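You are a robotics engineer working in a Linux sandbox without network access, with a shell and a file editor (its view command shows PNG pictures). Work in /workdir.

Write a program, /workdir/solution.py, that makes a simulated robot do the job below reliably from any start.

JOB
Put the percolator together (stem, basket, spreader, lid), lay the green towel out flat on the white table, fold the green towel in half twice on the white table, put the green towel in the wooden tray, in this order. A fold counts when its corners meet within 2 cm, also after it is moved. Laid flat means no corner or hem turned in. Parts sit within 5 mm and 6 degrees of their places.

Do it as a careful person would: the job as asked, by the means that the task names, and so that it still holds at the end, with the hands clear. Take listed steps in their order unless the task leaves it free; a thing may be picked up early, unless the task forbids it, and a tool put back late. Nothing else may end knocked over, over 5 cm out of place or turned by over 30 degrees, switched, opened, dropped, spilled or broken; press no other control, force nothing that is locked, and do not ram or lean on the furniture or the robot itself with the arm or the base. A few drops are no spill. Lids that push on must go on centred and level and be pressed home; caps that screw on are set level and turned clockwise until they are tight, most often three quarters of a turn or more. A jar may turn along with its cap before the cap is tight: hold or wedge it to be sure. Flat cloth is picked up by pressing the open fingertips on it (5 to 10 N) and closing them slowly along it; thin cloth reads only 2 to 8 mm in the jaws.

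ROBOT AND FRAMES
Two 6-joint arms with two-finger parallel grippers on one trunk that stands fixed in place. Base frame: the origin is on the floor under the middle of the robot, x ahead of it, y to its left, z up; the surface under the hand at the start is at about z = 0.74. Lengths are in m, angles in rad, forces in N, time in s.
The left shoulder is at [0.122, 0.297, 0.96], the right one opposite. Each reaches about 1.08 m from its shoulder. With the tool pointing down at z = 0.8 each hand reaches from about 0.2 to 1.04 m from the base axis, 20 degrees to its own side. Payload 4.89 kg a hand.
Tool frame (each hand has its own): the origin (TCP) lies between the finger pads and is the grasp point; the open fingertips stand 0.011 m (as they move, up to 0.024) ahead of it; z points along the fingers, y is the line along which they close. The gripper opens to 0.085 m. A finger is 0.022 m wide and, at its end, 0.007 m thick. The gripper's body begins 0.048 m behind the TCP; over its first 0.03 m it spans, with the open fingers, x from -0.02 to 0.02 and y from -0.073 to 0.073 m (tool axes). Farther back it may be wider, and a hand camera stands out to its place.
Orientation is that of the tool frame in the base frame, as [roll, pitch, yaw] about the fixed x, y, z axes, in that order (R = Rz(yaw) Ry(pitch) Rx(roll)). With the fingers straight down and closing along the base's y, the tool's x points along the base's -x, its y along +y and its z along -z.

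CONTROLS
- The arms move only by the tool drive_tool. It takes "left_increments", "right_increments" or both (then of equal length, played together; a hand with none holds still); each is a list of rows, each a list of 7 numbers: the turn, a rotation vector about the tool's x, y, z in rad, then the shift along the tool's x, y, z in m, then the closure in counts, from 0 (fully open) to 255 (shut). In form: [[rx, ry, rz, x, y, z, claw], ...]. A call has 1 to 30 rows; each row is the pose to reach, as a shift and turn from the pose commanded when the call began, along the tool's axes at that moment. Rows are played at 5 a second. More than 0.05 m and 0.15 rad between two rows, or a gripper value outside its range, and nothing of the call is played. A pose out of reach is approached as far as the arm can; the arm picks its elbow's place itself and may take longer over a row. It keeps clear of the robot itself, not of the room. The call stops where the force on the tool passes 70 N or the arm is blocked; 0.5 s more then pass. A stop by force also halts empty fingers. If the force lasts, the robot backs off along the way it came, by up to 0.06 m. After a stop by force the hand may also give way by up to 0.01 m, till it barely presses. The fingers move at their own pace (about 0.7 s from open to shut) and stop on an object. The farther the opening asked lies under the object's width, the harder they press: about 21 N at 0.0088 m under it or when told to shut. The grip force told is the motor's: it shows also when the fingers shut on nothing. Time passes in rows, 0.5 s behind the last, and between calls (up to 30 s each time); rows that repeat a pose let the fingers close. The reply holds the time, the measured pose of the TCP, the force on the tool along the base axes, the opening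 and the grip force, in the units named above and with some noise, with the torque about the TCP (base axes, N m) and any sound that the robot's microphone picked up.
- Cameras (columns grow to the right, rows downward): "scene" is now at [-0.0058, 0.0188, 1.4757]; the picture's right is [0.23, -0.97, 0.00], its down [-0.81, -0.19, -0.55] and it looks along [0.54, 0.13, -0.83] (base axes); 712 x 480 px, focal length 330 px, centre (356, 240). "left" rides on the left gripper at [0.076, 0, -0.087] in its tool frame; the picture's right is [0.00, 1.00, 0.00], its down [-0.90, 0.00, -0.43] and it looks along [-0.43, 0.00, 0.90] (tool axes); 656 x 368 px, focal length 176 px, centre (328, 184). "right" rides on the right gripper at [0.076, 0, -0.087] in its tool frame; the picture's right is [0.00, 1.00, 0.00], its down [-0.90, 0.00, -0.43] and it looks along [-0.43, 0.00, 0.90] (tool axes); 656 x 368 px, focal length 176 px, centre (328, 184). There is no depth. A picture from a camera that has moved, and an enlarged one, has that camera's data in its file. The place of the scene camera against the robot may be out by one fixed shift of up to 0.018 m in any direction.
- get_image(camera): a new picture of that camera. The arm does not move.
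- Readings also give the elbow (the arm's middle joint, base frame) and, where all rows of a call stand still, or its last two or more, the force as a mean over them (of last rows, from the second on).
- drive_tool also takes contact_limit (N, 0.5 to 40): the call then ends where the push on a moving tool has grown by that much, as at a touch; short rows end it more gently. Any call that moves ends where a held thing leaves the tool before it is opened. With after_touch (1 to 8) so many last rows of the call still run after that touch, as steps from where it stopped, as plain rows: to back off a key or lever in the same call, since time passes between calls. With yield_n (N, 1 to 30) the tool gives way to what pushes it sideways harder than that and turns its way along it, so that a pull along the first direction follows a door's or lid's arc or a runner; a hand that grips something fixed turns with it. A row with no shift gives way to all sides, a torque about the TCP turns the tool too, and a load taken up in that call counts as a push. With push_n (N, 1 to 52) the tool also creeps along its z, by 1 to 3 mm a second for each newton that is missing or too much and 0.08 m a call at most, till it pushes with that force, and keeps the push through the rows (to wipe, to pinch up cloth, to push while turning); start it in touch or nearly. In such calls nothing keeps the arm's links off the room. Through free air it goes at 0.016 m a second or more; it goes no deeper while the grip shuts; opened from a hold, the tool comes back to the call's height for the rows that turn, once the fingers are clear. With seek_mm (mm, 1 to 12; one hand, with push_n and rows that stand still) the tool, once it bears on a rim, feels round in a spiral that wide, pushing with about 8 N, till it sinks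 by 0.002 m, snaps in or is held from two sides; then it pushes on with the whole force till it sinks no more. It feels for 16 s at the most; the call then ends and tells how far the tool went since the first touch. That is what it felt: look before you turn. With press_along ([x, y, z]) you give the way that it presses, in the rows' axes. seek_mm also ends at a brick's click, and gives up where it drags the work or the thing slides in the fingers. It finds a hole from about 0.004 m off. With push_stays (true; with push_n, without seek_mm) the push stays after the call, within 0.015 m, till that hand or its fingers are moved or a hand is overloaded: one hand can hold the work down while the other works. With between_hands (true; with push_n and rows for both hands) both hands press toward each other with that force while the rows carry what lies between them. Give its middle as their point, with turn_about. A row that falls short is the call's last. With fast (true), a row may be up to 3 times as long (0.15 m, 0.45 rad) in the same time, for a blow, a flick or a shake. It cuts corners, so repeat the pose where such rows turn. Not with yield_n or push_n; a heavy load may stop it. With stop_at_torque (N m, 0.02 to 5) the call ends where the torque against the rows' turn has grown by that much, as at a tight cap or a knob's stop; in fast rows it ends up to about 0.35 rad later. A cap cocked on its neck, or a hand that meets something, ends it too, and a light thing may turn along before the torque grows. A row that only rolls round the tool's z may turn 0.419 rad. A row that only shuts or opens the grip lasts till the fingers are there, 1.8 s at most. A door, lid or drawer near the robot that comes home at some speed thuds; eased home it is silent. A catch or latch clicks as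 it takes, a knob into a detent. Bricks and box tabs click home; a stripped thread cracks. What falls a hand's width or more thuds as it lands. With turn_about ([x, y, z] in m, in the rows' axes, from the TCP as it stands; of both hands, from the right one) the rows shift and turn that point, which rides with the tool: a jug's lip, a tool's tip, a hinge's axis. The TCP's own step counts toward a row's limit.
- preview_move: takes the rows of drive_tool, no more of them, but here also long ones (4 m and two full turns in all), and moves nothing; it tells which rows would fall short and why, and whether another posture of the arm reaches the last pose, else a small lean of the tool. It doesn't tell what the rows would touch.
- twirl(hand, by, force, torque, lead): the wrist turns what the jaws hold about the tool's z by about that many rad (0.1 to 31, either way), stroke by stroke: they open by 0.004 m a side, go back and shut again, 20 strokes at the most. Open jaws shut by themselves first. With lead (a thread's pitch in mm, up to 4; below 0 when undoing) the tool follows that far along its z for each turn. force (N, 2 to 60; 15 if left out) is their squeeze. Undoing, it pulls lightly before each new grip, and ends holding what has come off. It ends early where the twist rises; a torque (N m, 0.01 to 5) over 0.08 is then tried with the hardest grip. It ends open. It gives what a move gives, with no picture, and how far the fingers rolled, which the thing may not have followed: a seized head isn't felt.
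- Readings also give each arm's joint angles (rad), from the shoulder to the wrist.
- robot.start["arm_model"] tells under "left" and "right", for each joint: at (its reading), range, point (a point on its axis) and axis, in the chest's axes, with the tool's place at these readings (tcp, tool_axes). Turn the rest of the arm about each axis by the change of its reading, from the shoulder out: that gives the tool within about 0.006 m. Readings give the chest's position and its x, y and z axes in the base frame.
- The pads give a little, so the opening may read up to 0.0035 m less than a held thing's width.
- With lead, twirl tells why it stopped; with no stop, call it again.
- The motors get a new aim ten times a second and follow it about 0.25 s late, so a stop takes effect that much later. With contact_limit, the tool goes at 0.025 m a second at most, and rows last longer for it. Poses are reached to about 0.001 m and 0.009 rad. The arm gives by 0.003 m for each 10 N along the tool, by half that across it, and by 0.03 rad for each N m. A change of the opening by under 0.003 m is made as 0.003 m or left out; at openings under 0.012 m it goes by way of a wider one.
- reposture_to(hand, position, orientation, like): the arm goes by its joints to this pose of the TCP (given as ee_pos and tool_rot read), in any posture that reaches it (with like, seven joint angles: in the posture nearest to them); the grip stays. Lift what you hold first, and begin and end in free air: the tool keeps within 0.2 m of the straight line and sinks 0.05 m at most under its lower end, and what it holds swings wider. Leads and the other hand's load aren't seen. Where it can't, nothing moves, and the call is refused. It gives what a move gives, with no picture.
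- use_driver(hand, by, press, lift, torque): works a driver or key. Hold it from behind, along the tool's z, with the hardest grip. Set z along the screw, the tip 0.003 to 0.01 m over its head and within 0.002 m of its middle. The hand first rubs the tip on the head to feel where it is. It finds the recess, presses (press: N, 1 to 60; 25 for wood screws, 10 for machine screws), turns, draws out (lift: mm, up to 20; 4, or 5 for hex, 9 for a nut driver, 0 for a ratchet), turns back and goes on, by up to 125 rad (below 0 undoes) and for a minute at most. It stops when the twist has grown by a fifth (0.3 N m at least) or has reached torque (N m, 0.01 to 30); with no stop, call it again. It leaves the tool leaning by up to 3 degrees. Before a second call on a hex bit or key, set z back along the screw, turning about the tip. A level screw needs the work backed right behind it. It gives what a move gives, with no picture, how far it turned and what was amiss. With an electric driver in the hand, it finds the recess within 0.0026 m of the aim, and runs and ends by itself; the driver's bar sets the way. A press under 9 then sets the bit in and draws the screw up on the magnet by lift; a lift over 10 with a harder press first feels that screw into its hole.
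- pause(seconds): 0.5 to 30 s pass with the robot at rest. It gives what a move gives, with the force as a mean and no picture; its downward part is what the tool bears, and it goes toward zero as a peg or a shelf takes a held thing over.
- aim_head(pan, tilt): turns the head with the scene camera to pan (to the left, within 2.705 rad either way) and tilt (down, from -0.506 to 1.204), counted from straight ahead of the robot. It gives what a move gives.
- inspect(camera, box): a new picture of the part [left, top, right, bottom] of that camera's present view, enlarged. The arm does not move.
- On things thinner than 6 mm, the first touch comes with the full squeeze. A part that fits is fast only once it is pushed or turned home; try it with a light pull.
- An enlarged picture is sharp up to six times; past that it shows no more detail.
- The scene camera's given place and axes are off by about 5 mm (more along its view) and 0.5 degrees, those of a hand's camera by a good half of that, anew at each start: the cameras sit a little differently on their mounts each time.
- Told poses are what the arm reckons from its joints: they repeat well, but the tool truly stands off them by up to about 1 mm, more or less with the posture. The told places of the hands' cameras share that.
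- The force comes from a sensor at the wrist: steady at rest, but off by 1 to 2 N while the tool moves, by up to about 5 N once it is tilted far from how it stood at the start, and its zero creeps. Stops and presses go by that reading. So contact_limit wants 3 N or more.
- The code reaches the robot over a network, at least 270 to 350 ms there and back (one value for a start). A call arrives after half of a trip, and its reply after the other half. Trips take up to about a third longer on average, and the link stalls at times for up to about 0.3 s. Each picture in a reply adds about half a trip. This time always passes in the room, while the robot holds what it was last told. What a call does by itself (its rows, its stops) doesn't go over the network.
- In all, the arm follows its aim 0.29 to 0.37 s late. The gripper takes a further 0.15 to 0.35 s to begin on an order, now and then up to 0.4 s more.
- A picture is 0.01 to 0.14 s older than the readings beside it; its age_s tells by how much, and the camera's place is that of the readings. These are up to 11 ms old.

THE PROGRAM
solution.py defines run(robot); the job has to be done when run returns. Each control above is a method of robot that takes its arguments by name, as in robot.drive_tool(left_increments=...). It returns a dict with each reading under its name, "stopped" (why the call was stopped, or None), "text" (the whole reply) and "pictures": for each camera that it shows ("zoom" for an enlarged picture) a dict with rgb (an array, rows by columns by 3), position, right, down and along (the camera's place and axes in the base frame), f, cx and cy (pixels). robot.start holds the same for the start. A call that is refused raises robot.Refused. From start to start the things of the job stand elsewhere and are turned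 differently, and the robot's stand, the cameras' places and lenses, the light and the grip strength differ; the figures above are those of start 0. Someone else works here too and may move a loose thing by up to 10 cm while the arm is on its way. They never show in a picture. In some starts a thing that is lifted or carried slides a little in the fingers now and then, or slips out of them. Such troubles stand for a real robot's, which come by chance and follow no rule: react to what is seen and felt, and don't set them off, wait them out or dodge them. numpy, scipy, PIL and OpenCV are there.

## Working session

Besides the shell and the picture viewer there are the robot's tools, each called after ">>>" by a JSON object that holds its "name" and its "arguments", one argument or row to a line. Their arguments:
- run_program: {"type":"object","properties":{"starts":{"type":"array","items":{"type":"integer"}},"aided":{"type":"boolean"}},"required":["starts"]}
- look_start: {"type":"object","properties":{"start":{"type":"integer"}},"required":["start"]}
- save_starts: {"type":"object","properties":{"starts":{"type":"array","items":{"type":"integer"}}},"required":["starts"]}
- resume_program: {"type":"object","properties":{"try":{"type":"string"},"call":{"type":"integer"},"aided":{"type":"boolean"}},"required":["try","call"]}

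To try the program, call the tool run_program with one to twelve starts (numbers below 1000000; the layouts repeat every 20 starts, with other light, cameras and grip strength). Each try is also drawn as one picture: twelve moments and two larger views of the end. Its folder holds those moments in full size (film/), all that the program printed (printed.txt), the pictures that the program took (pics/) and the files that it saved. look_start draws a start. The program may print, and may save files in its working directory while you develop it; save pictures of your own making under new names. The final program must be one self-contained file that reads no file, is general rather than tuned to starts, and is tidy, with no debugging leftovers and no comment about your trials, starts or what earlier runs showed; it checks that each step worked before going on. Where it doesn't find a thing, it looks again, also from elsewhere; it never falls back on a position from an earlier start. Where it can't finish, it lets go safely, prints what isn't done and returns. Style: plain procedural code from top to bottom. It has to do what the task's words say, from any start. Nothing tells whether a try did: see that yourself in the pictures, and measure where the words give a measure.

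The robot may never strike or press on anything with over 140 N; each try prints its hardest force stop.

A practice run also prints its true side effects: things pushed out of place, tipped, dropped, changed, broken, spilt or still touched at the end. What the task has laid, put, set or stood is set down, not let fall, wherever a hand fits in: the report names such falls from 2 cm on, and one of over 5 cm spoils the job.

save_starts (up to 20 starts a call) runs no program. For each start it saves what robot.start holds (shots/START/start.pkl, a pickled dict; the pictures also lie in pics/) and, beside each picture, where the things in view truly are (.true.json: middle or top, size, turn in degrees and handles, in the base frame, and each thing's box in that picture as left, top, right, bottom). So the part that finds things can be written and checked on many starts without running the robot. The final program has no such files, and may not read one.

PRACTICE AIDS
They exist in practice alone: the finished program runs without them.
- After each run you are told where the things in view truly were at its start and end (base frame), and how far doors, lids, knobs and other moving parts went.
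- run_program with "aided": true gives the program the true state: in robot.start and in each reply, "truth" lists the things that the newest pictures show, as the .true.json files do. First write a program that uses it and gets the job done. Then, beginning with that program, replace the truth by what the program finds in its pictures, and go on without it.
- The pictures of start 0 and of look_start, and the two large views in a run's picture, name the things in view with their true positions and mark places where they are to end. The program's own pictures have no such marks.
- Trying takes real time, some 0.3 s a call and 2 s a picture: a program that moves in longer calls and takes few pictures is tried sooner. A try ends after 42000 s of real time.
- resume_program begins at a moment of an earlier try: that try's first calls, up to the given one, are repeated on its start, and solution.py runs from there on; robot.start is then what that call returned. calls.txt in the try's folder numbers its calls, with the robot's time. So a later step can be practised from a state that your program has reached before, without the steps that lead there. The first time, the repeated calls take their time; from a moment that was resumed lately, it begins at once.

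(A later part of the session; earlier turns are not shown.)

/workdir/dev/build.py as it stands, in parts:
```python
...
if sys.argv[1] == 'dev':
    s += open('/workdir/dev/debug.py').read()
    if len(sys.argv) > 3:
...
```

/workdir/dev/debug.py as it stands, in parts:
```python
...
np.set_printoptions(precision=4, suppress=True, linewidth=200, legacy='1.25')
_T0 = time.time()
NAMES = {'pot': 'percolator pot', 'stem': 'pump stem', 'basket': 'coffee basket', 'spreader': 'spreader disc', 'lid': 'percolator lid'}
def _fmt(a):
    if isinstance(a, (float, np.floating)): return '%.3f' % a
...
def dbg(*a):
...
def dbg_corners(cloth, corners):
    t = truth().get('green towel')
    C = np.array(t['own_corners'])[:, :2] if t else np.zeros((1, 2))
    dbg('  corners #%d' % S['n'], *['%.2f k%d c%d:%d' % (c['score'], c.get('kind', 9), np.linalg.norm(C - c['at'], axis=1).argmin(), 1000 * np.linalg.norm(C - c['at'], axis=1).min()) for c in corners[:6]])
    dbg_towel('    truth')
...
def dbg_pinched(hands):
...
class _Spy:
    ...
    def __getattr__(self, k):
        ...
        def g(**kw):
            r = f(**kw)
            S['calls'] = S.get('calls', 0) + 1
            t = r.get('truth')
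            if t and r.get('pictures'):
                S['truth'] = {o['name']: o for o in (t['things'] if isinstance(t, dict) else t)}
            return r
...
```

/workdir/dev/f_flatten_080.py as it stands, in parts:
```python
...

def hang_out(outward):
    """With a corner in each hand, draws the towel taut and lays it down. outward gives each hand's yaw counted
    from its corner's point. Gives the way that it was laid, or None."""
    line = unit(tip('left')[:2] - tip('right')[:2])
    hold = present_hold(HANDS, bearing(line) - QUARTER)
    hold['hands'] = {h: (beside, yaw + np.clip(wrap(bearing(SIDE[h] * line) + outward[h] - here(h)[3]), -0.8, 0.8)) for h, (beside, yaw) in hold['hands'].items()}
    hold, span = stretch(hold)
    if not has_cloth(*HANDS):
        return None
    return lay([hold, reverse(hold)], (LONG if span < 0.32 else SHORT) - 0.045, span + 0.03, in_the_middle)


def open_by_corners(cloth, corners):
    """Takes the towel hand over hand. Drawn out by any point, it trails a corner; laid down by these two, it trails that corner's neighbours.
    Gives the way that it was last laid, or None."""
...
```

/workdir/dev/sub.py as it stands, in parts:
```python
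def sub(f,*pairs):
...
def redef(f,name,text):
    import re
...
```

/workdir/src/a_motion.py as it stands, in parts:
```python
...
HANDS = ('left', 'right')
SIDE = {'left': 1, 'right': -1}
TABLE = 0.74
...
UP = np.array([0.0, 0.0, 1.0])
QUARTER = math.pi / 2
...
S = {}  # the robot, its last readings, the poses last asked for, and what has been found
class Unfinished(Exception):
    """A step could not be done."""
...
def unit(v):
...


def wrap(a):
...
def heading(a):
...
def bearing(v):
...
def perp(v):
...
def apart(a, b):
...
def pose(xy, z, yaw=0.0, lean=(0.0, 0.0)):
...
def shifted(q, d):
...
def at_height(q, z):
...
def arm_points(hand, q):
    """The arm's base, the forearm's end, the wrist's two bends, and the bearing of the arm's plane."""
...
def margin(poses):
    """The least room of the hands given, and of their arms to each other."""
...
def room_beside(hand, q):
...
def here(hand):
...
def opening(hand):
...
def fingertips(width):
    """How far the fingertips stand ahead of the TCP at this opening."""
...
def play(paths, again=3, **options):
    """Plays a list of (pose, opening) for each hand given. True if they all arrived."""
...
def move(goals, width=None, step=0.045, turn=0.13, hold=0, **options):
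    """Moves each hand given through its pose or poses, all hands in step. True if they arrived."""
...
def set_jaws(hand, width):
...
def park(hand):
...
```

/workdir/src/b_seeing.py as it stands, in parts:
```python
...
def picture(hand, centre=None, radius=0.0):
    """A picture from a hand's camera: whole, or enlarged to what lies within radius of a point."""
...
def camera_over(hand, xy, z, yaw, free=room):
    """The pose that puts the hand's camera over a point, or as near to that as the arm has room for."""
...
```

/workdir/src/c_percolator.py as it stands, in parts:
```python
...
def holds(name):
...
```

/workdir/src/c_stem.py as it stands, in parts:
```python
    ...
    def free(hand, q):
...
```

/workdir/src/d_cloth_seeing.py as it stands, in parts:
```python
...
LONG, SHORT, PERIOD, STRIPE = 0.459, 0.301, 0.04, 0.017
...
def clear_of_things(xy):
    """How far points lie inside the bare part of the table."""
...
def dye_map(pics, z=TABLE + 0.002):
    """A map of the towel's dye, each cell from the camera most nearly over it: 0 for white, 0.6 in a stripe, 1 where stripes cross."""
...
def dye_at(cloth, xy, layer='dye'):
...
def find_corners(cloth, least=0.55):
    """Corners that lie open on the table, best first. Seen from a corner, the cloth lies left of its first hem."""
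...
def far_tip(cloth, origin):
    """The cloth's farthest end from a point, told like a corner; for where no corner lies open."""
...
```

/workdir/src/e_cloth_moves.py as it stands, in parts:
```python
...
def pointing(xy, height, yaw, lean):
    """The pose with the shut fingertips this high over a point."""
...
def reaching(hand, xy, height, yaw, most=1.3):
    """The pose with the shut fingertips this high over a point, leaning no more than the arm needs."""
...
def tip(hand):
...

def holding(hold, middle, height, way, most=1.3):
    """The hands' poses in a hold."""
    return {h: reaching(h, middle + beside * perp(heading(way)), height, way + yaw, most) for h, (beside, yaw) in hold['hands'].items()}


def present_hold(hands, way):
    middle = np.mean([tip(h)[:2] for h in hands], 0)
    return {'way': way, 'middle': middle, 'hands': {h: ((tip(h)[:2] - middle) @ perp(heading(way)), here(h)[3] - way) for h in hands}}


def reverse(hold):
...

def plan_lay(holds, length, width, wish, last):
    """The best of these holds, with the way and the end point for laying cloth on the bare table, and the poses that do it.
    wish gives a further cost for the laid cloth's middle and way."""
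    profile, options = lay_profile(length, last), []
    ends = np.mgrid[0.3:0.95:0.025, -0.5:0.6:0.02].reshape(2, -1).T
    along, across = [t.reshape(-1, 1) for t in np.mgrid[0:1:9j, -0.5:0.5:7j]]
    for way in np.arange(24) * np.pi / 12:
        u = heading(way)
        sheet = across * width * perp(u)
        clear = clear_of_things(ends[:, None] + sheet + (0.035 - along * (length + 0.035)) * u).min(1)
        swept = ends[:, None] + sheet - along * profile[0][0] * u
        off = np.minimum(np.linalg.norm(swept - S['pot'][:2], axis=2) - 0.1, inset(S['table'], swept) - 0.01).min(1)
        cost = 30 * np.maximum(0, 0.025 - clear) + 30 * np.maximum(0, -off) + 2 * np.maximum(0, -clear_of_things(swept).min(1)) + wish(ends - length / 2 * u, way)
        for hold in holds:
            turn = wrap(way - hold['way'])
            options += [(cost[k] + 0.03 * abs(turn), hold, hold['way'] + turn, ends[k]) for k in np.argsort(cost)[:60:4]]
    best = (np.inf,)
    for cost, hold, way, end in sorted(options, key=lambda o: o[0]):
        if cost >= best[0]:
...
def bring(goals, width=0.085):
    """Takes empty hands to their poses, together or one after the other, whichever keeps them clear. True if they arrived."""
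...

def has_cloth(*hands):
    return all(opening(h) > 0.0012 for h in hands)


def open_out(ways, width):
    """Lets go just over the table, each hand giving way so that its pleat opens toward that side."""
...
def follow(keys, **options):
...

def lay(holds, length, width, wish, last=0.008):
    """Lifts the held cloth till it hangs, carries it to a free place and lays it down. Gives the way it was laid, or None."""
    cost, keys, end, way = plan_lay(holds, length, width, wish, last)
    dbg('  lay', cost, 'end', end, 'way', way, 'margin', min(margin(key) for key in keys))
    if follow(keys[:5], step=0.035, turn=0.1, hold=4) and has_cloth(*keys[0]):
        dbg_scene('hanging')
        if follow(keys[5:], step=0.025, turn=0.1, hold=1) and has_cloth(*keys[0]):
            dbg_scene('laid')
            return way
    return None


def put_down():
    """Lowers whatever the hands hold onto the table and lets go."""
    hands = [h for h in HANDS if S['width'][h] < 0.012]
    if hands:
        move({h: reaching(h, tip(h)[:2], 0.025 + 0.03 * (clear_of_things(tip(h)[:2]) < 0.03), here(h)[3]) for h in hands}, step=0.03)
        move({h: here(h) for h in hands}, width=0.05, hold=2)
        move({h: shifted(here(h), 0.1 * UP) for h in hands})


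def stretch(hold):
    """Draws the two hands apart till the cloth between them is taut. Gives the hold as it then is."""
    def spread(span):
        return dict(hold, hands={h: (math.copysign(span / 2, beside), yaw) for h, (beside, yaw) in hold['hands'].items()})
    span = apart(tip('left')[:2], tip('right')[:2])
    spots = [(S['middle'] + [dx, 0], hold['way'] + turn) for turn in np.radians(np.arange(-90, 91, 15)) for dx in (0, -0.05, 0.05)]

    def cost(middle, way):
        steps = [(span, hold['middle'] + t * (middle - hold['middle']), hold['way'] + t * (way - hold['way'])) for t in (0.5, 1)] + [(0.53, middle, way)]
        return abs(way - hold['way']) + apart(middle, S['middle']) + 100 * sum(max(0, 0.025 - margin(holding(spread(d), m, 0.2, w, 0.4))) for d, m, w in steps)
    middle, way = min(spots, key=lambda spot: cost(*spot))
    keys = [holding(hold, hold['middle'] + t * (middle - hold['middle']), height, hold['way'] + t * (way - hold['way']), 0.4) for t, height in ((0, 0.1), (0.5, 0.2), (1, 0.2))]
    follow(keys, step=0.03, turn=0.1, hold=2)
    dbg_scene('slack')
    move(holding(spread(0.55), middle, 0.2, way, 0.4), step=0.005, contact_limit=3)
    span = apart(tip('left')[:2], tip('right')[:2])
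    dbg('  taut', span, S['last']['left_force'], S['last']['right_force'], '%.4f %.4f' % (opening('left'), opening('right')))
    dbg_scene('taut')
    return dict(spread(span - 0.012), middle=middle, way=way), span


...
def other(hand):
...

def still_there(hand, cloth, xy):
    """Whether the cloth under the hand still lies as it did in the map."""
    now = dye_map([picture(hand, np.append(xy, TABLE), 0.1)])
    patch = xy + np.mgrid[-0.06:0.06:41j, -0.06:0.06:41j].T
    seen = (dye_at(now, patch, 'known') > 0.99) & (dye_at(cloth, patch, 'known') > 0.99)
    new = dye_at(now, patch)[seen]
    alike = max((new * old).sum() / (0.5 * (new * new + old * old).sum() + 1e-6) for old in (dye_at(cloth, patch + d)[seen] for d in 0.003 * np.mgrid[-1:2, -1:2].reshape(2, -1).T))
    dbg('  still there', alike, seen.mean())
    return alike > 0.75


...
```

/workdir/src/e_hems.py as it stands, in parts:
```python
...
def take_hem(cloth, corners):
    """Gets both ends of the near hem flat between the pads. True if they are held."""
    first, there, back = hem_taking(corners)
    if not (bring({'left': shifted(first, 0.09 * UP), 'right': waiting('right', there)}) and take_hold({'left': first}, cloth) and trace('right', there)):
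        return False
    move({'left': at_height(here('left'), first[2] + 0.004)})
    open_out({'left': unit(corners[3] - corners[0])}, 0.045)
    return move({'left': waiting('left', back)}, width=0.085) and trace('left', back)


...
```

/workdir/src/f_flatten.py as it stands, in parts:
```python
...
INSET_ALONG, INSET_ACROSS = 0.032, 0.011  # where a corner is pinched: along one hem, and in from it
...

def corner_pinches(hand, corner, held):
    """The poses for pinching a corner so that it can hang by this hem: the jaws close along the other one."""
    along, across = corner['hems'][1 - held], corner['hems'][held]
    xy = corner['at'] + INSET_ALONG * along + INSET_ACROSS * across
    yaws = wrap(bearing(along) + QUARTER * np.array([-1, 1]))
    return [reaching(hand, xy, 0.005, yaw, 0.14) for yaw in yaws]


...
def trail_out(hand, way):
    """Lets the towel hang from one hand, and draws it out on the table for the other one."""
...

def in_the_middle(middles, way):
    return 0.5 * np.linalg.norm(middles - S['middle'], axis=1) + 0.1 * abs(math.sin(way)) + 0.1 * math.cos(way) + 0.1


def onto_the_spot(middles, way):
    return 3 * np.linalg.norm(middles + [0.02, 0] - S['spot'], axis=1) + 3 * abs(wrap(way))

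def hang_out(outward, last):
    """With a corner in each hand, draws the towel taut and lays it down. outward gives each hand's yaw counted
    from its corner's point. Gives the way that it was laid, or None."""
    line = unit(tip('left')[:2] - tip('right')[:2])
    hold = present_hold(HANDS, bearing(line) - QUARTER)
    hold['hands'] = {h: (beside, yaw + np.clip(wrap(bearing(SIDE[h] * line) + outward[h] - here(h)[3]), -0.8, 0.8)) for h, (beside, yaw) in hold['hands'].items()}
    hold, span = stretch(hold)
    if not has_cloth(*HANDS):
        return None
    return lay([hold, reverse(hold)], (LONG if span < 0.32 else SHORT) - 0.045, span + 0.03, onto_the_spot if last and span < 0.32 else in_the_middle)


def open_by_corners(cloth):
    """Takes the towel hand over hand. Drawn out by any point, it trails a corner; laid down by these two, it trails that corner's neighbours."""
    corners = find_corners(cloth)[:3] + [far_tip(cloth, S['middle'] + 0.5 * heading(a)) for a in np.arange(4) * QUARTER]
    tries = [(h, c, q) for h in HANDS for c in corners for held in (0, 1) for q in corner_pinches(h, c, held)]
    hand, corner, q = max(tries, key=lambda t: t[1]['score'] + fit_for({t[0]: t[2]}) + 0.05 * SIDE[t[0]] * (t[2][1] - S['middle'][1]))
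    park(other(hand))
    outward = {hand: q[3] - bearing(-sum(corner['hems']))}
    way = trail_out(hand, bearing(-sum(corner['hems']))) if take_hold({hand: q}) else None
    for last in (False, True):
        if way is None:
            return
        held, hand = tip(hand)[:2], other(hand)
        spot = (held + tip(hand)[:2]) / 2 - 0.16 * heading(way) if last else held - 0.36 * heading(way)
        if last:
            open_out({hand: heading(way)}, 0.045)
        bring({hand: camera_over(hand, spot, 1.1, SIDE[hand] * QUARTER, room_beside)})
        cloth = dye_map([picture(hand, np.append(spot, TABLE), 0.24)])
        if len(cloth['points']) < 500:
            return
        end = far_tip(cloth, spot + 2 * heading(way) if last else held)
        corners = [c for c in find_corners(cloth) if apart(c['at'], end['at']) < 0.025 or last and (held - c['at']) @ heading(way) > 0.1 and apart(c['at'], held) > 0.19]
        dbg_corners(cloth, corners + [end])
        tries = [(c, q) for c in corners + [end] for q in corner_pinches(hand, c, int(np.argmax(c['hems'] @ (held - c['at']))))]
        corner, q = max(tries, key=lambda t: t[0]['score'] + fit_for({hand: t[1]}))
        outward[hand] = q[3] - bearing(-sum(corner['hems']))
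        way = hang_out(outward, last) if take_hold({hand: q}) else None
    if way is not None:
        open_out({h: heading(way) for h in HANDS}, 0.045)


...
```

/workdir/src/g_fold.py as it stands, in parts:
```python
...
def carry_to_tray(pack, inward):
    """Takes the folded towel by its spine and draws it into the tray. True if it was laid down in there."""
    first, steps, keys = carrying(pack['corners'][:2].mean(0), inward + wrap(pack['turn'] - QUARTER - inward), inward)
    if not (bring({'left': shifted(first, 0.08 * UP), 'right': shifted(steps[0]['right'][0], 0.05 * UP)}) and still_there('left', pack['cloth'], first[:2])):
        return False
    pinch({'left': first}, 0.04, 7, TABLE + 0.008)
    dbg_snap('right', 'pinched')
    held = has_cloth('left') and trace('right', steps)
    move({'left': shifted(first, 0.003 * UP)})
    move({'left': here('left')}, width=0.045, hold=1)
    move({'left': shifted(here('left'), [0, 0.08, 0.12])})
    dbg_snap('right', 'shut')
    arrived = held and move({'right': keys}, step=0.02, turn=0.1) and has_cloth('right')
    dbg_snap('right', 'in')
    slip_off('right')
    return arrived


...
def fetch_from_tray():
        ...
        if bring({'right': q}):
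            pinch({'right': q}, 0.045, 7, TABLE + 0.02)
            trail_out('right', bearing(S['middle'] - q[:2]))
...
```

View /workdir/tmp/a.png

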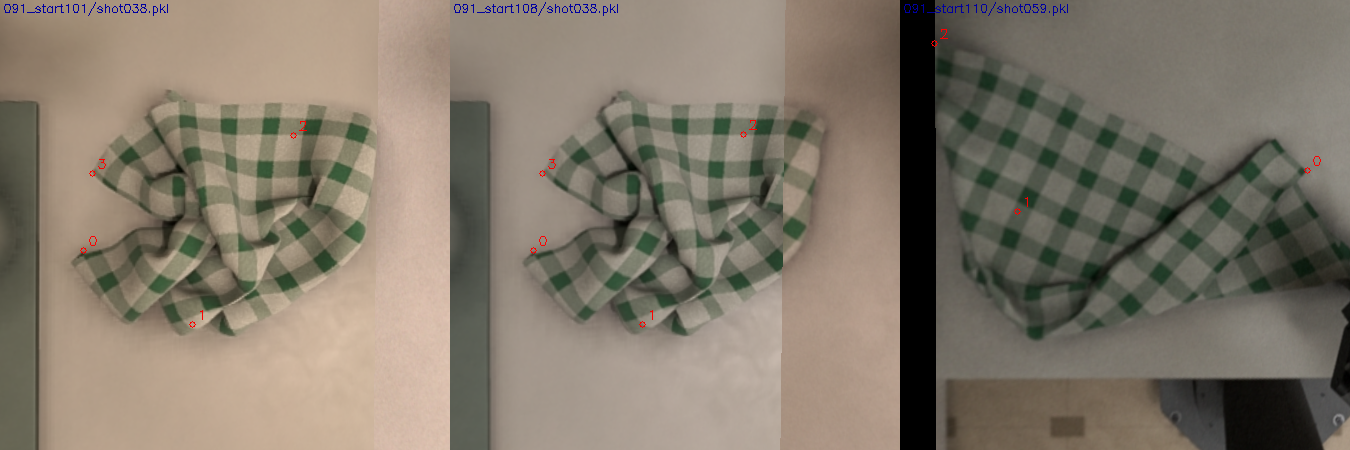

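```bash
cd /workdir; cat > dev/t.py <<'E'
exec(open('/workdir/dev/sub.py').read())
f='src/f_flatten.py'
redef(f,'corner_pinches','''
def corner_pinches(hand, cloth, corner):
    """The poses for pinching a corner along either hem, each with its worth: less where the arm is cramped or other cloth lies by that hem."""
    pinches = []
    for along, across in (corner['hems'], corner['hems'][::-1]):
        xy = corner['at'] + INSET_ALONG * along + INSET_ACROSS * across
        outside = -np.sign(perp(along) @ across) * perp(along)
        crowded = dye_at(cloth, corner['at'] + np.mgrid[0.02:0.075:12j, 0.008:0.024:5j].T @ [along, outside]).mean()
        for yaw in wrap(bearing(along) + QUARTER * np.array([-1, 1])):
            q = max((pointing(xy, 0.005, yaw, lean * heading(yaw)) for lean in (0, -0.14, 0.14, -0.28, 0.28)), key=lambda p: min(0.025, room_beside(hand, p)))
            cramped = 10 * max(0, 0.02 - room_beside(hand, q)) + 10 * np.clip(0.035 - clear_of_things(xy), 0, 0.03) + 0.02 * abs(yaw - SIDE[hand] * 0.5)
            if room_beside(hand, q) > 0.003:
                pinches.append({'worth': corner['score'] - min(crowded, 0.15) - cramped - 0.2 * np.hypot(*q[4:]), 'hand': hand, 'pose': q, 'point': bearing(-along - across)})
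    return pinches
''')
redef(f,'fit_for','')
redef(f,'in_the_middle','''
def in_the_middle(middles, way):
    far = np.hypot(middles[:, 0] - 0.06 * math.cos(way) - 0.06, np.abs(middles[:, 1] - 0.06 * math.sin(way)) + 0.42)
    return 0.5 * np.linalg.norm(middles - S['middle'], axis=1) + 5 * np.maximum(0, far - 0.8) + 0.1 * abs(math.sin(way)) + 0.1 * math.cos(way) + 0.1
''')
redef(f,'hang_out','''
def hang_out(outward):
    """With a corner in each hand, draws the towel taut and lays it down: onto its spot if a short hem runs between the hands. outward gives
    each hand's yaw counted from its corner's point. Gives the way that it was laid, or None, and whether it was by such a hem."""
    line = unit(tip('left')[:2] - tip('right')[:2])
    hold = present_hold(HANDS, bearing(line) - QUARTER)
    hold['hands'] = {h: (beside, yaw + np.clip(wrap(bearing(SIDE[h] * line) + outward[h] - here(h)[3]), -0.8, 0.8)) for h, (beside, yaw) in hold['hands'].items()}
    hold, span = stretch(hold)
    if not has_cloth(*HANDS) or span < 0.2:
        return None, False
    if span < 0.31:
        return lay([hold, reverse(hold)], LONG - 0.045, SHORT, onto_the_spot, 0.008), True
    return lay([hold, reverse(hold)], SHORT - 0.045, SHORT, in_the_middle, 0.05), False
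''')
redef(f,'open_by_corners','''
def next_pinch(hand, way, spot):
    """Looks at the towel that the other hand has drawn out this way, alone or (with a spot to look at) together with this one.
    Gives the best pinch at a corner that it trails, or None."""
    held, alone = tip(other(hand))[:2], spot is None
    spot = held - 0.36 * heading(way) if alone else spot
    bring({hand: camera_over(hand, spot, 1.12, SIDE[hand] * QUARTER, room_beside)})
    cloth = dye_map([picture(hand, np.append(spot, TABLE), 0.25)])
    if len(cloth['points']) < 500:
        return None
    end, corners = far_tip(cloth, held), find_corners(cloth)
    dbg_corners(cloth, corners + [end])
    if alone:
        corners = [c for c in corners + [end] if apart(c['at'], end['at']) < 0.025 and apart(end['at'], held) > 0.3]
    else:
        corners = [dict(c, score=c['score'] + 0.15 * (apart(c['at'], held) < 0.31)) for c in corners
                   if c['score'] > 0.62 and (held - c['at']) @ heading(way) > 0.07 and apart(c['at'], held) > 0.19]
    return max((p for c in corners for p in corner_pinches(hand, cloth, c)), key=lambda p: p['worth'], default=None)


def open_by_corners(cloth):
    """Takes the towel hand over hand till it is laid down by a short hem. Drawn out by any point, it trails a corner; laid down
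    by these two, it trails that corner's neighbours."""
    corners = find_corners(cloth)[:4] + [far_tip(cloth, S['middle'] + 0.5 * heading(a)) for a in np.arange(4) * QUARTER]
    dbg_corners(cloth, corners)
    best = max((p for h in HANDS for c in corners for p in corner_pinches(h, cloth, c, room)), default=None,
               key=lambda p: p['worth'] + 0.05 * SIDE[p['hand']] * (p['pose'][1] - S['middle'][1]))
    if not best:
        raise Unfinished('the towel lies out of reach')
    hand, spot = best['hand'], None
    outward = {hand: best['pose'][3] - best['point']}
    park(other(hand))
    way = trail_out(hand, best['point']) if take_hold(hand, best['pose'], cloth, 0.55) else None
    for _ in range(4):
        hand = other(hand)
        best = way is not None and next_pinch(hand, way, spot)
        dbg('  next', best)
        if not (best and take_hold(hand, best['pose'])):
            return
        outward[hand] = best['pose'][3] - best['point']
        way, by_hem = hang_out(outward)
        if way is not None and by_hem:
            open_out({h: heading(way) for h in HANDS}, 0.045)
            return
        if way is not None:
            spot = 0.6 * tip(hand)[:2] + 0.4 * tip(other(hand))[:2] - 0.15 * heading(way)
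            put_down([other(hand)])
''')
sub(f,"def corner_pinches(hand, cloth, corner):","def corner_pinches(hand, cloth, corner, free=room_beside):",
"min(0.025, room_beside(hand, p))","min(0.025, free(hand, p))","0.02 - room_beside(hand, q)) + 10","0.02 - free(hand, q)) + 10","if room_beside(hand, q) > 0.003:","if free(hand, q) > 0.003:")
f='src/e_cloth_moves.py'
redef(f,'holding','''
def holding(hold, middle, height, way, most=1.3):
    """The hands' poses in a hold, as far as their wrists can roll."""
    poses = {}
    for h, (beside, yaw) in hold['hands'].items():
        xy = middle + beside * perp(heading(way))
        swing = arm_points(h, pose(xy, TABLE))[4]
        poses[h] = reaching(h, xy, height, np.clip(way + yaw, swing - 2.85, swing + 2.85) if abs(way + yaw - swing) < 3.7 else way + yaw, most)
    return poses
''')
sub(f,"""        sheet = across * width * perp(u)
        clear = clear_of_things(ends[:, None] + sheet + (0.035""","""        clear = clear_of_things(ends[:, None] + across * width * perp(u) + (0.035""",
"swept = ends[:, None] + sheet - along","swept = ends[:, None] + across * widest * perp(u) - along",
"    ends = np.mgrid[0.3:0.95","    widest = max(width, *(2 * abs(beside) for beside, _ in holds[0]['hands'].values()))\n    ends = np.mgrid[0.3:0.95",
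"wish, last=0.008):","wish, last):",
"    if follow(keys[:5], step","    if min(margin(key) for key in keys) > 0 and follow(keys[:5], step",
"def put_down():\n    \"\"\"Lowers whatever the hands hold onto the table and lets go.\"\"\"\n    hands = [h for h in HANDS if","def put_down(hands=HANDS):\n    \"\"\"Lowers whatever these hands hold onto the table and lets go.\"\"\"\n    hands = [h for h in hands if",
"        move({h: reaching(h, tip(h)[:2], 0.025 + 0.03 * (clear_of_things(tip(h)[:2]) < 0.03), here(h)[3]) for h in hands}, step=0.03)",
"""        low = {h: reaching(h, tip(h)[:2], 0.02 + 0.03 * (clear_of_things(tip(h)[:2]) < 0.04), here(h)[3]) for h in hands}
        move(next((key for key in ({h: q + t * (here(h) - q) for h, q in low.items()} for t in np.arange(0, 1, 0.1)) if margin(key) > 0), {h: here(h) for h in hands}), step=0.03)""",
"    follow(keys, step=0.03, turn=0.1, hold=2)\n","    if min(margin(key) for key in keys) < -0.005 or not follow(keys, step=0.03, turn=0.1, hold=2):\n        return hold, 0.0\n",
"def still_there(hand, cloth, xy):","def still_there(hand, cloth, xy, least=0.75):","alike > 0.75","alike > least")
redef(f,'pinch','''
def pinch(hand, q, width, force, floor=TABLE):
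    """Presses the open fingertips on the cloth and closes them slowly along it."""
    if move({hand: [at_height(q, floor + 0.07), at_height(q, floor + fingertips(width) + 0.005)]}, width=width, step=0.025):
        move({hand: here(hand)}, hold=4, push_n=min(force, 8))
        for _ in range(4):
            if play({hand: [(here(hand), w) for w in (*np.arange(width, 0.019, -0.0065), 0.016)]}, push_n=force):
                break
            width = opening(hand)
        for _ in range(2):
            if move({hand: here(hand)}, width=0.0, push_n=force):
                break
    dbg_pinched([hand])
''')
redef(f,'has_cloth','''
def has_cloth(*hands):
    return all(0.0012 < opening(h) < 0.025 for h in hands)
''')
redef(f,'take_hold','''
def take_hold(hand, q, cloth=None, alike=0.75):
    """Pinches at this pose; with a map, only if the cloth still lies so. True if the hand then holds cloth."""
    if not bring({hand: at_height(q, TABLE + 0.11)}) or cloth and not still_there(hand, cloth, q[:2], alike):
        return False
    for width, force in ((0.045, 7), (0.06, 10)):
        pinch(hand, q, width, force)
        move({hand: shifted(here(hand), 0.012 * UP)})
        if has_cloth(hand):
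            return True
        set_jaws(hand, width)
    return False
''')
sub('src/e_hems.py',"take_hold({'left': first}, cloth)","take_hold('left', first, cloth)")
sub('src/g_fold.py',"pinch({'left': first}, ","pinch('left', first, ","pinch({'right': q}, ","pinch('right', q, ")
sub('dev/debug.py',"            r = f(**kw)\n","            if time.time() - _T0 > LIMIT: raise TimeoutError('real time')\n            r = f(**kw)\n","_T0 = time.time()\n","_T0 = time.time()\nLIMIT = 4500\n","'%.2f k%d c%d:%d' % (c['score'], c.get('kind', 9), ","'%.2f c%d:%d' % (c['score'], ")
E
python3 dev/t.py; python3 dev/build.py dev; sed -n '/^def calibrate/,$p' src/b_seeing.py; sed -n '/^def is_seated\|^def seated\|^def look_at_seat/,$p' src/c_percolator.py; grep -n "^def " src/c_*.py
```

```text
2011 lines
UNDEFINED S0 in restore
unused: []
def calibrate(hand, shape, place, radius, views, prepare=dict):
    """Finds how the hand's camera truly sits, from views of a level shape of known height. Gives the shape's place."""
    seen = []
    for offset, z, yaw in views:
        move({hand: camera_over(hand, place[:2] + offset, z, yaw)}, width=0.085)
        pic = prepare(picture(hand, place[:3] + shape[0].mean(0), radius))
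        found, share = find_shape(shape, pic, [place], (0.014, 0.015), [0.01, 0.01, 0.01, 0.02, 0.02, 0.03])
        dbg('  view', found - place, share)
        if share > 0.45:
            seen.append((pic, *outline(pic, shape, found)))
    if len(seen) < len(views) - 1:
        return None
    spread = np.diag([0.01, 0.01, 0, 0, 0, 0.03] + [0.003] * 3 + [0.006] * 3)[[0, 1, *range(5, 12)]]

    def misses(x):
        change = x @ spread
        gaps = [((outline(remounted(pic, change[6:]), shape, place + change[:6])[0] - uv) * normals).sum(1) for pic, uv, normals in seen]
        return np.concatenate([*(g * 2 / math.sqrt(len(g)) for g in gaps), 0.7 * x])
    best = least_squares(misses, np.zeros(len(spread)))
    miss = math.sqrt((best.fun[:-len(spread)] ** 2).sum() / len(seen)) / 2
    dbg('calibrated', hand, best.x @ spread, miss)
    if miss > 2:
        return None
    S['mount'][hand] = S['mount'][hand] + (best.x @ spread)[6:]
    return place + (best.x @ spread)[:6]


# ---------------------------------------------------------------- the table, the draining board and the tray

TABLE_SIZE, BOARD_SIZE, TRAY_SIZE = (0.82, 1.27), (0.35, 0.25), (0.3, 0.225)
BOARD, TRAY_RIM = TABLE + 0.009, TABLE + 0.028
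ANY_TURN = np.radians(np.arange(-90, 90, 3))


def wood_only(pic):
    """The picture with wood in one even shade and all else in another."""
    tone = np.log(cv2.GaussianBlur(pic['rgb'].astype(np.float32), (0, 0), 0.6) + 20)
    hue = tone[..., 0] - tone[..., 1]
    wood = np.clip((hue - np.median(hue[tone[..., 1] > np.percentile(tone[..., 1], 70)])) / 0.16 - 0.15, 0, 1)
    return dict(pic, rgb=np.dstack([120 + 40 * wood] * 3))


def find_furniture():
    """Finds the table, the draining board and the tray in the pictures from high above. True if all are there."""
    pics = [remounted(pic, S['mount'][hand]) for hand, pic in S['survey']]
    maps = mosaic(pics, np.array([0.7, 0.1]), (1.4, 2.0), 0.005, TABLE)
    S['table'] = find_rectangle(maps, TABLE_SIZE, np.radians(np.arange(-8, 8.1)))
    maps = mosaic(pics, S['table']['at'], TABLE_SIZE, 0.004, BOARD)
    S['board'] = find_rectangle(maps, BOARD_SIZE, ANY_TURN, maps['tint'] > 0.04)
    maps = mosaic(pics, S['table']['at'], TABLE_SIZE, 0.004, TRAY_RIM)
    S['tray'] = find_rectangle(maps, TRAY_SIZE, ANY_TURN, maps['tint'] < -0.1)
    dbg_furniture()
    return S['table']['score'] > 0.25 and S['board']['score'] > 0.45 and S['tray']['score'] > 0.6


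def survey():
    """Looks over the whole table, and trues the right hand's camera on the tray's rim."""
    S['survey'] = []
    for x in (0.47, 0.62, 0.36):
        move({h: [at_height(here(h), max(here(h)[2], 1.1)), pose((x, y), 1.2)] for h, y in zip(HANDS, (0.35, -0.2))}, width=0.085)
        S['survey'] += [(h, picture(h)) for h in HANDS]
        if find_furniture():
            break
    else:
        raise Unfinished('the table, the draining board and the tray were not all found')
    views = [((-0.04, 0.0), 1.12, 0), ((0.0, 0.05), 0.98, -QUARTER), ((-0.03, 0.0), 0.98, 0), ((0.0, -0.05), 0.98, QUARTER), ((0.06, 0.0), 1.04, 1.6 * QUARTER)]
    calibrate('right', rectangle(TRAY_SIZE), np.array([*S['tray']['at'], TRAY_RIM, 0, 0, S['tray']['turn']]), 0.2, views, wood_only)
def seated(name):
    """How far beside the pot's axis a part sits, if it does sit on its seat; else None."""
    rings = ROD_RINGS if name == 'stem' else PARTS[name]['rings']
    for side in (1, -1):
        pic = look_aslant(point_on(S['pot'], 0.125), 0.07, side * 0.7)
        pot, pot_share = find_shape(shape_of('pot'), pic, [S['pot']], (0.004, 0), [0.01, 0.01])
        place, share = find_shape(circles(*rings), pic, [seat_of(name)], (0.004, 0.003 * (name != 'stem')), [0.003] * 2 + [0.003, 0.03, 0.03] * (name != 'stem'))
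        hub_share = find_shape(circles(*rings[-2 + (name == 'lid'):]), pic, [place], (0, 0), [0.0005] * 2)[1]
        offset = place[:3] - seat_of(name)[:3] - (pot - S['pot'])[:3] * (name != 'lid')
        dbg_part('  seated', name, place, share)
        dbg('    offset', offset, 'hub', hub_share, 'pot', pot[:2] - S['pot'][:2], pot_share)
        if share > 0.5 and hub_share > 0.35 and (name == 'lid' or pot_share > 0.45) and np.linalg.norm(offset) < 0.004 and apart(place[3:5], S['pot'][3:5]) < 0.07:
            return offset * [1, 1, 0]
    return None


def grip_pose(name, place, yaw, lean):
    """The pose that holds a part by its top, the jaws closing square to its axis and leaning about that line."""
    part = PARTS[name]
    R = axes_at(place) @ axes(pose((0, 0), 0, yaw)) @ Rot.from_euler('y', lean).as_matrix()
    deep = part['deep'] - 0.011 * abs(math.sin(lean))
    return pose_of(point_on(place, part['top'] - deep / 2) + (deep / 2 - fingertips(part['thick'])) * R[:, 2], R, yaw)


def choose_grip(name):
    """The most upright grip on a part that leaves the arm room and keeps the hand off the pot."""
    def cost(yaw, lean):
        q = grip_pose(name, S[name], yaw, lean)
        crowded = max(0, 0.025 - off_pot(*body('left', q), 0.06, 0.13)) * (apart(S[name][:2], S['pot'][:2]) > 0.04)
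        return 40 * max(0, 0.022 - room('left', q)) + 20 * crowded + abs(lean) + 0.03 * abs(yaw + QUARTER)
    leans = np.linspace(-1, 1, 11) * PARTS[name]['lean']
    yaw, lean = min(((yaw, lean) for yaw in np.radians(np.arange(-135, 181, 15)) for lean in leans), key=lambda g: cost(*g))
    dbg('  grip', name, yaw, lean, cost(yaw, lean), room('left', grip_pose(name, S[name], yaw, lean)))
    return grip_pose(name, S[name], yaw, lean)


def holds(name):
    return abs(opening('left') - PARTS[name]['thick']) < 0.005


def let_go(name, up=UP):
    set_jaws('left', PARTS[name]['thick'] + 0.014)
    move({'left': shifted(here('left'), (PARTS[name]['deep'] + 0.025) * up)}, step=0.02)
    S['over'] = OVER_POT
    move({'left': at_height(here('left'), max(here('left')[2], OVER_POT))}, width=0.085)


def pick_up(name):
    """Takes hold of a part and lifts it a little. Gives its place in the hand, or None."""
    part, place, grip = PARTS[name], S[name], choose_grip(name)
    S['grip'] = grip
    up = axes_at(place)[:, 2] if name == 'basket' else UP
    travel('left', shifted(grip, (part['deep'] + 0.02) * up), OVER_POT + 0.01, step=0.035)
    radius, height = part['rings'][0]
    again, share = find_shape(shape_of(name), picture('left', point_on(place, height), radius + 0.015), [place], (0.005, 0), [0.01, 0.01])
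    dbg_part('  before the grip', name, again, share)
    if share > 0.3 and apart(again[:2], place[:2]) < 0.003:
        set_jaws('left', part['thick'] + 0.02)
        if move({'left': grip}, step=0.005, contact_limit=5) or apart(here('left')[:3], grip[:3]) < 0.003:
            set_jaws('left', 0)
            q = measured('left')
            if holds(name) and move({'left': shifted(here('left'), 0.02 * up)}, step=0.01) and holds(name):
                S['over'] = max(OVER_POT, point_on(S['pot'], 0.16)[2] + q[2] - place[2])
                return carried(place, q, measured('left'))
    let_go(name, up)
    return None


def put_in(name, held, offset):
    """Brings the held part over the pot, looks at both, and lowers it onto its seat.
    Gives whether it got there, and where the part now is."""
    part, q = PARTS[name], measured('left')
    hover = PARTS['pot']['top'] + 0.025 - part['seat']
    for _ in range(5):
        travel('left', carrying_to(q, held, shifted(seat_of(name, hover), 0.015 * heading(q[3]))), S['over'], step=0.03)
        held, q = carried(held, q, measured('left')), measured('left')
        if not holds(name):
            break
        pic = picture('left', (point_on(held, part['rings'][0][1]) + point_on(S['pot'], 0.13)) / 2, 0.075)
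        pivot, hinge = point_on(held, part['top'] - part['deep'] / 2), axes(q)[:, 1]
        seen, share = find_shape(shape_of(name), pic, [tipped(held, pivot, a * hinge) for a in np.arange(-3, 4) * 0.1], (0.008, 0.008), LOOSE)
        pot, pot_share = find_shape(shape_of('pot'), pic, [S['pot']], (0.004, 0), [0.01, 0.01])
        dbg('  in hand #%d' % S['n'], seen - held, share, 'pot', pot[:2] - S['pot'][:2], pot_share)
        if share < 0.3:
            break
        held, slid = seen, apart(seen[:3], held[:3]) > 0.004 or apart(seen[3:], held[3:]) > 0.06
        if pot_share < 0.2 or apart(pot[:2], S['pot'][:2]) > 0.002:
            find_part('pot')
            continue
        if slid:
            continue
        aims = [carrying_to(q, held, shifted(seat_of(name, raised), offset)) for raised in (hover - 0.017, hover - 0.037, 0.005, -0.006)]
        move({'left': aims[0]}, step=0.01)
        if name in ('spreader', 'lid') or (move({'left': aims[1]}, step=0.002, contact_limit=3) and move({'left': aims[2]}, step=0.005, contact_limit=3)):
            move({'left': aims[3]}, step=0.002, contact_limit=4)
        if name != 'stem' and here('left')[2] > aims[2][2] - 0.002:
            play({'left': [(here('left'), 0)] * 3}, push_n=10, seek_mm=3, press_along=[float(v) for v in -axes(here('left'))[2]])
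        elif name == 'lid':
            move({'left': shifted(here('left'), -0.006 * UP)}, step=0.001, contact_limit=10)
        held, q = carried(held, q, measured('left')), measured('left')
        dbg('  lowered to', held[:3] - seat_of(name)[:3], S['last']['left_force'])
        if held[2] - seat_of(name)[2] < 0.003:
            return True, held
    return False, held


def put_back(name, held):
    """Sets a held part down where it was taken from."""
    goal = carrying_to(S['grip'], carried(held, measured('left'), S['grip']), S[name])
    travel('left', shifted(goal, 0.03 * UP), S['over'], step=0.03)
    move({'left': shifted(goal, -0.005 * UP)}, step=0.003, contact_limit=4)


def fit_in(name, offset):
    """Puts one part on its seat, and gives how far beside the pot's axis it then sits."""
    later = ORDER[ORDER.index(name) + 1:]
    crooked = None
    for _ in range(6):
        if crooked is None:
            find_part(name, later)
        else:
            S[name], crooked = crooked, None
        held = pick_up(name)
        if held is None:
            continue
        home, held = put_in(name, held, offset)
        if not home and holds(name):
            put_back(name, held)
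        let_go(name)
        if not home:
            find_part('pot')
        sits = seated(name)
        if sits is not None:
            return sits
        if home and name != 'stem':
            crooked = locate(name, seat_of(name, 0.02), rise=0.025)
    raise Unfinished(f'the {name} is not on its seat')


def assemble():
    S['over'] = OVER_POT
    views = [((0.04, 0.0), 0.95, -QUARTER), ((-0.07, 0.0), 0.96, 0), ((0.0, -0.11), 1.06, 0), ((0.0, -0.07), 0.96, QUARTER),
             ((0.08, 0.0), 1.02, 2 * QUARTER), ((0.0, 0.09), 1.0, 2 * QUARTER)]
    for tries in range(3):
        overview(['pot', *ORDER], wide=tries > 0)
        S['pot'][2] = BOARD if inset(S['board'], S['pot'][:2]) > 0 else TABLE
        pot = calibrate('left', shape_of('pot'), S['pot'], 0.075, views)
        if pot is not None:
            break
    else:
        raise Unfinished('the pot was not found')
    S['pot'], offset = pot * [1, 1, 1, 0, 0, 0], np.zeros(3)
    find_furniture()
    for name in ORDER:
        offset = fit_in(name, offset * (name != 'lid'))
        dbg('DONE', name)
    S['assembled'] = True
src/c_percolator.py:20:def shape_of(name):
src/c_percolator.py:24:def point_on(place, height):
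src/c_percolator.py:28:def seat_of(name, raised=0.0):
src/c_percolator.py:32:def tipped(place, pivot, turn):
src/c_percolator.py:39:def carried(place, q0, q1):
src/c_percolator.py:44:def carrying_to(q, place, goal):
src/c_percolator.py:51:def part_scores(name, pics, middle, size):
src/c_percolator.py:61:def overview(names, wide=False):
src/c_percolator.py:78:def look_aslant(point, radius, side):
src/c_percolator.py:85:def locate(name, guess, rise=0.005):
src/c_percolator.py:103:def find_part(name, others=()):
src/c_percolator.py:117:def seated(name):
src/c_percolator.py:133:def grip_pose(name, place, yaw, lean):
src/c_percolator.py:141:def choose_grip(name):
src/c_percolator.py:153:def holds(name):
src/c_percolator.py:157:def let_go(name, up=UP):
src/c_percolator.py:164:def pick_up(name):
src/c_percolator.py:185:def put_in(name, held, offset):
src/c_percolator.py:223:def put_back(name, held):
src/c_percolator.py:230:def fit_in(name, offset):
src/c_percolator.py:256:def assemble():
src/c_stem.py:9:def fallen_stem(every=1):
src/c_stem.py:15:def off_parts(xy):
src/c_stem.py:19:def search_fallen_stem(pics):
src/c_stem.py:45:def find_fallen_stem():
src/c_stem.py:67:def raise_stem():
```

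```bash
cd /workdir; sed -n 103,115p src/c_percolator.py; grep -h "calibrated" runs/0[89]*/log.txt | awk '{printf "%s:%s ", $4, $NF}'; echo; grep -h -A1 "seated" runs/0[89]*/log.txt | awk '/seated/{n=$4; for(i=1;i<=NF;i++) if($i=="err") s=$(i-1)} /offset/{for(i=1;i<=NF;i++) if($i=="hub") h=$(i+1); a[n]=a[n]" "s"/"h} END{for(k in a) print k, a[k]}'
```

```text
def find_part(name, others=()):
    """Finds a part where it last was, or else anywhere near the draining board."""
    for tries in range(5):
        if tries and not (name == 'stem' and tries % 2 == 0 and raise_stem()):
            overview([name, *others], wide=tries > 1)
        place = locate(name, S[name])
        if place is not None:
            if np.hypot(*place[3:5]) < 0.035:
                place = np.array([*point_on(place, PARTS[name]['rings'][0][1])[:2], place[2], 0, 0, 0])
            S[name] = place
            return
    raise Unfinished(f'the {name} was not found standing on the table')

right:0.180 left:0.281 right:0.283 left:0.476 right:0.165 left:0.410 right:0.195 left:0.315 right:0.211 left:0.278 right:0.256 left:0.396 right:0.213 left:0.224 right:0.306 left:0.256 right:0.261 left:1.663 right:0.177 left:0.336 right:0.218 left:0.244 right:0.165 left:0.276 right:0.282 left:0.289 right:0.221 left:0.367 right:0.283 left:0.253 right:0.157 left:0.380 right:0.175 left:0.391 right:0.304 left:0.265 right:0.244 left:0.336 right:0.275 left:0.338 
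basket  0.681/0.460 0.744/0.540 0.725/0.460 0.725/0.520 0.744/0.640 0.710/0.500 0.768/0.580 0.271/0.240 0.275/0.220 0.700/0.460 0.826/0.480 0.720/0.460 0.710/0.480 0.826/0.660 0.729/0.480 0.715/0.460 0.734/0.420 0.754/0.440 0.758/0.640 0.729/0.400 0.797/0.620
lid  0.866/0.806 0.858/0.667 0.761/0.833 0.925/0.806 0.940/0.833 0.672/0.139 0.724/0.222 0.866/0.750 0.925/0.861 0.873/0.722 0.888/0.722 0.881/0.778 0.858/0.667 0.858/0.750 0.321/0.250 0.731/0.111 0.910/0.806 0.925/0.861 0.910/0.833 0.881/0.722 0.873/0.722 0.888/0.833 0.888/0.889
spreader  0.763/0.588 0.874/0.686 0.807/0.569 0.844/0.647 0.859/0.667 0.859/0.745 0.822/0.569 0.770/0.569 0.881/0.765 0.785/0.529 0.770/0.549 0.807/0.647 0.830/0.627 0.793/0.588 0.778/0.569 0.822/0.608 0.837/0.667 0.881/0.745 0.896/0.725
stem  0.611/0.690 0.764/0.857 0.639/0.738 0.722/0.810 0.208/0.214 0.264/0.286 0.736/0.738 0.722/0.786 0.625/0.714 0.236/0.310 0.250/0.190 0.611/0.738 0.444/0.690 0.389/0.500 0.722/0.857 0.694/0.786 0.694/0.810 0.792/0.857 0.819/0.857 0.694/0.786 0.611/0.667 0.681/0.786 0.681/0.833 0.611/0.762 0.750/0.810
```

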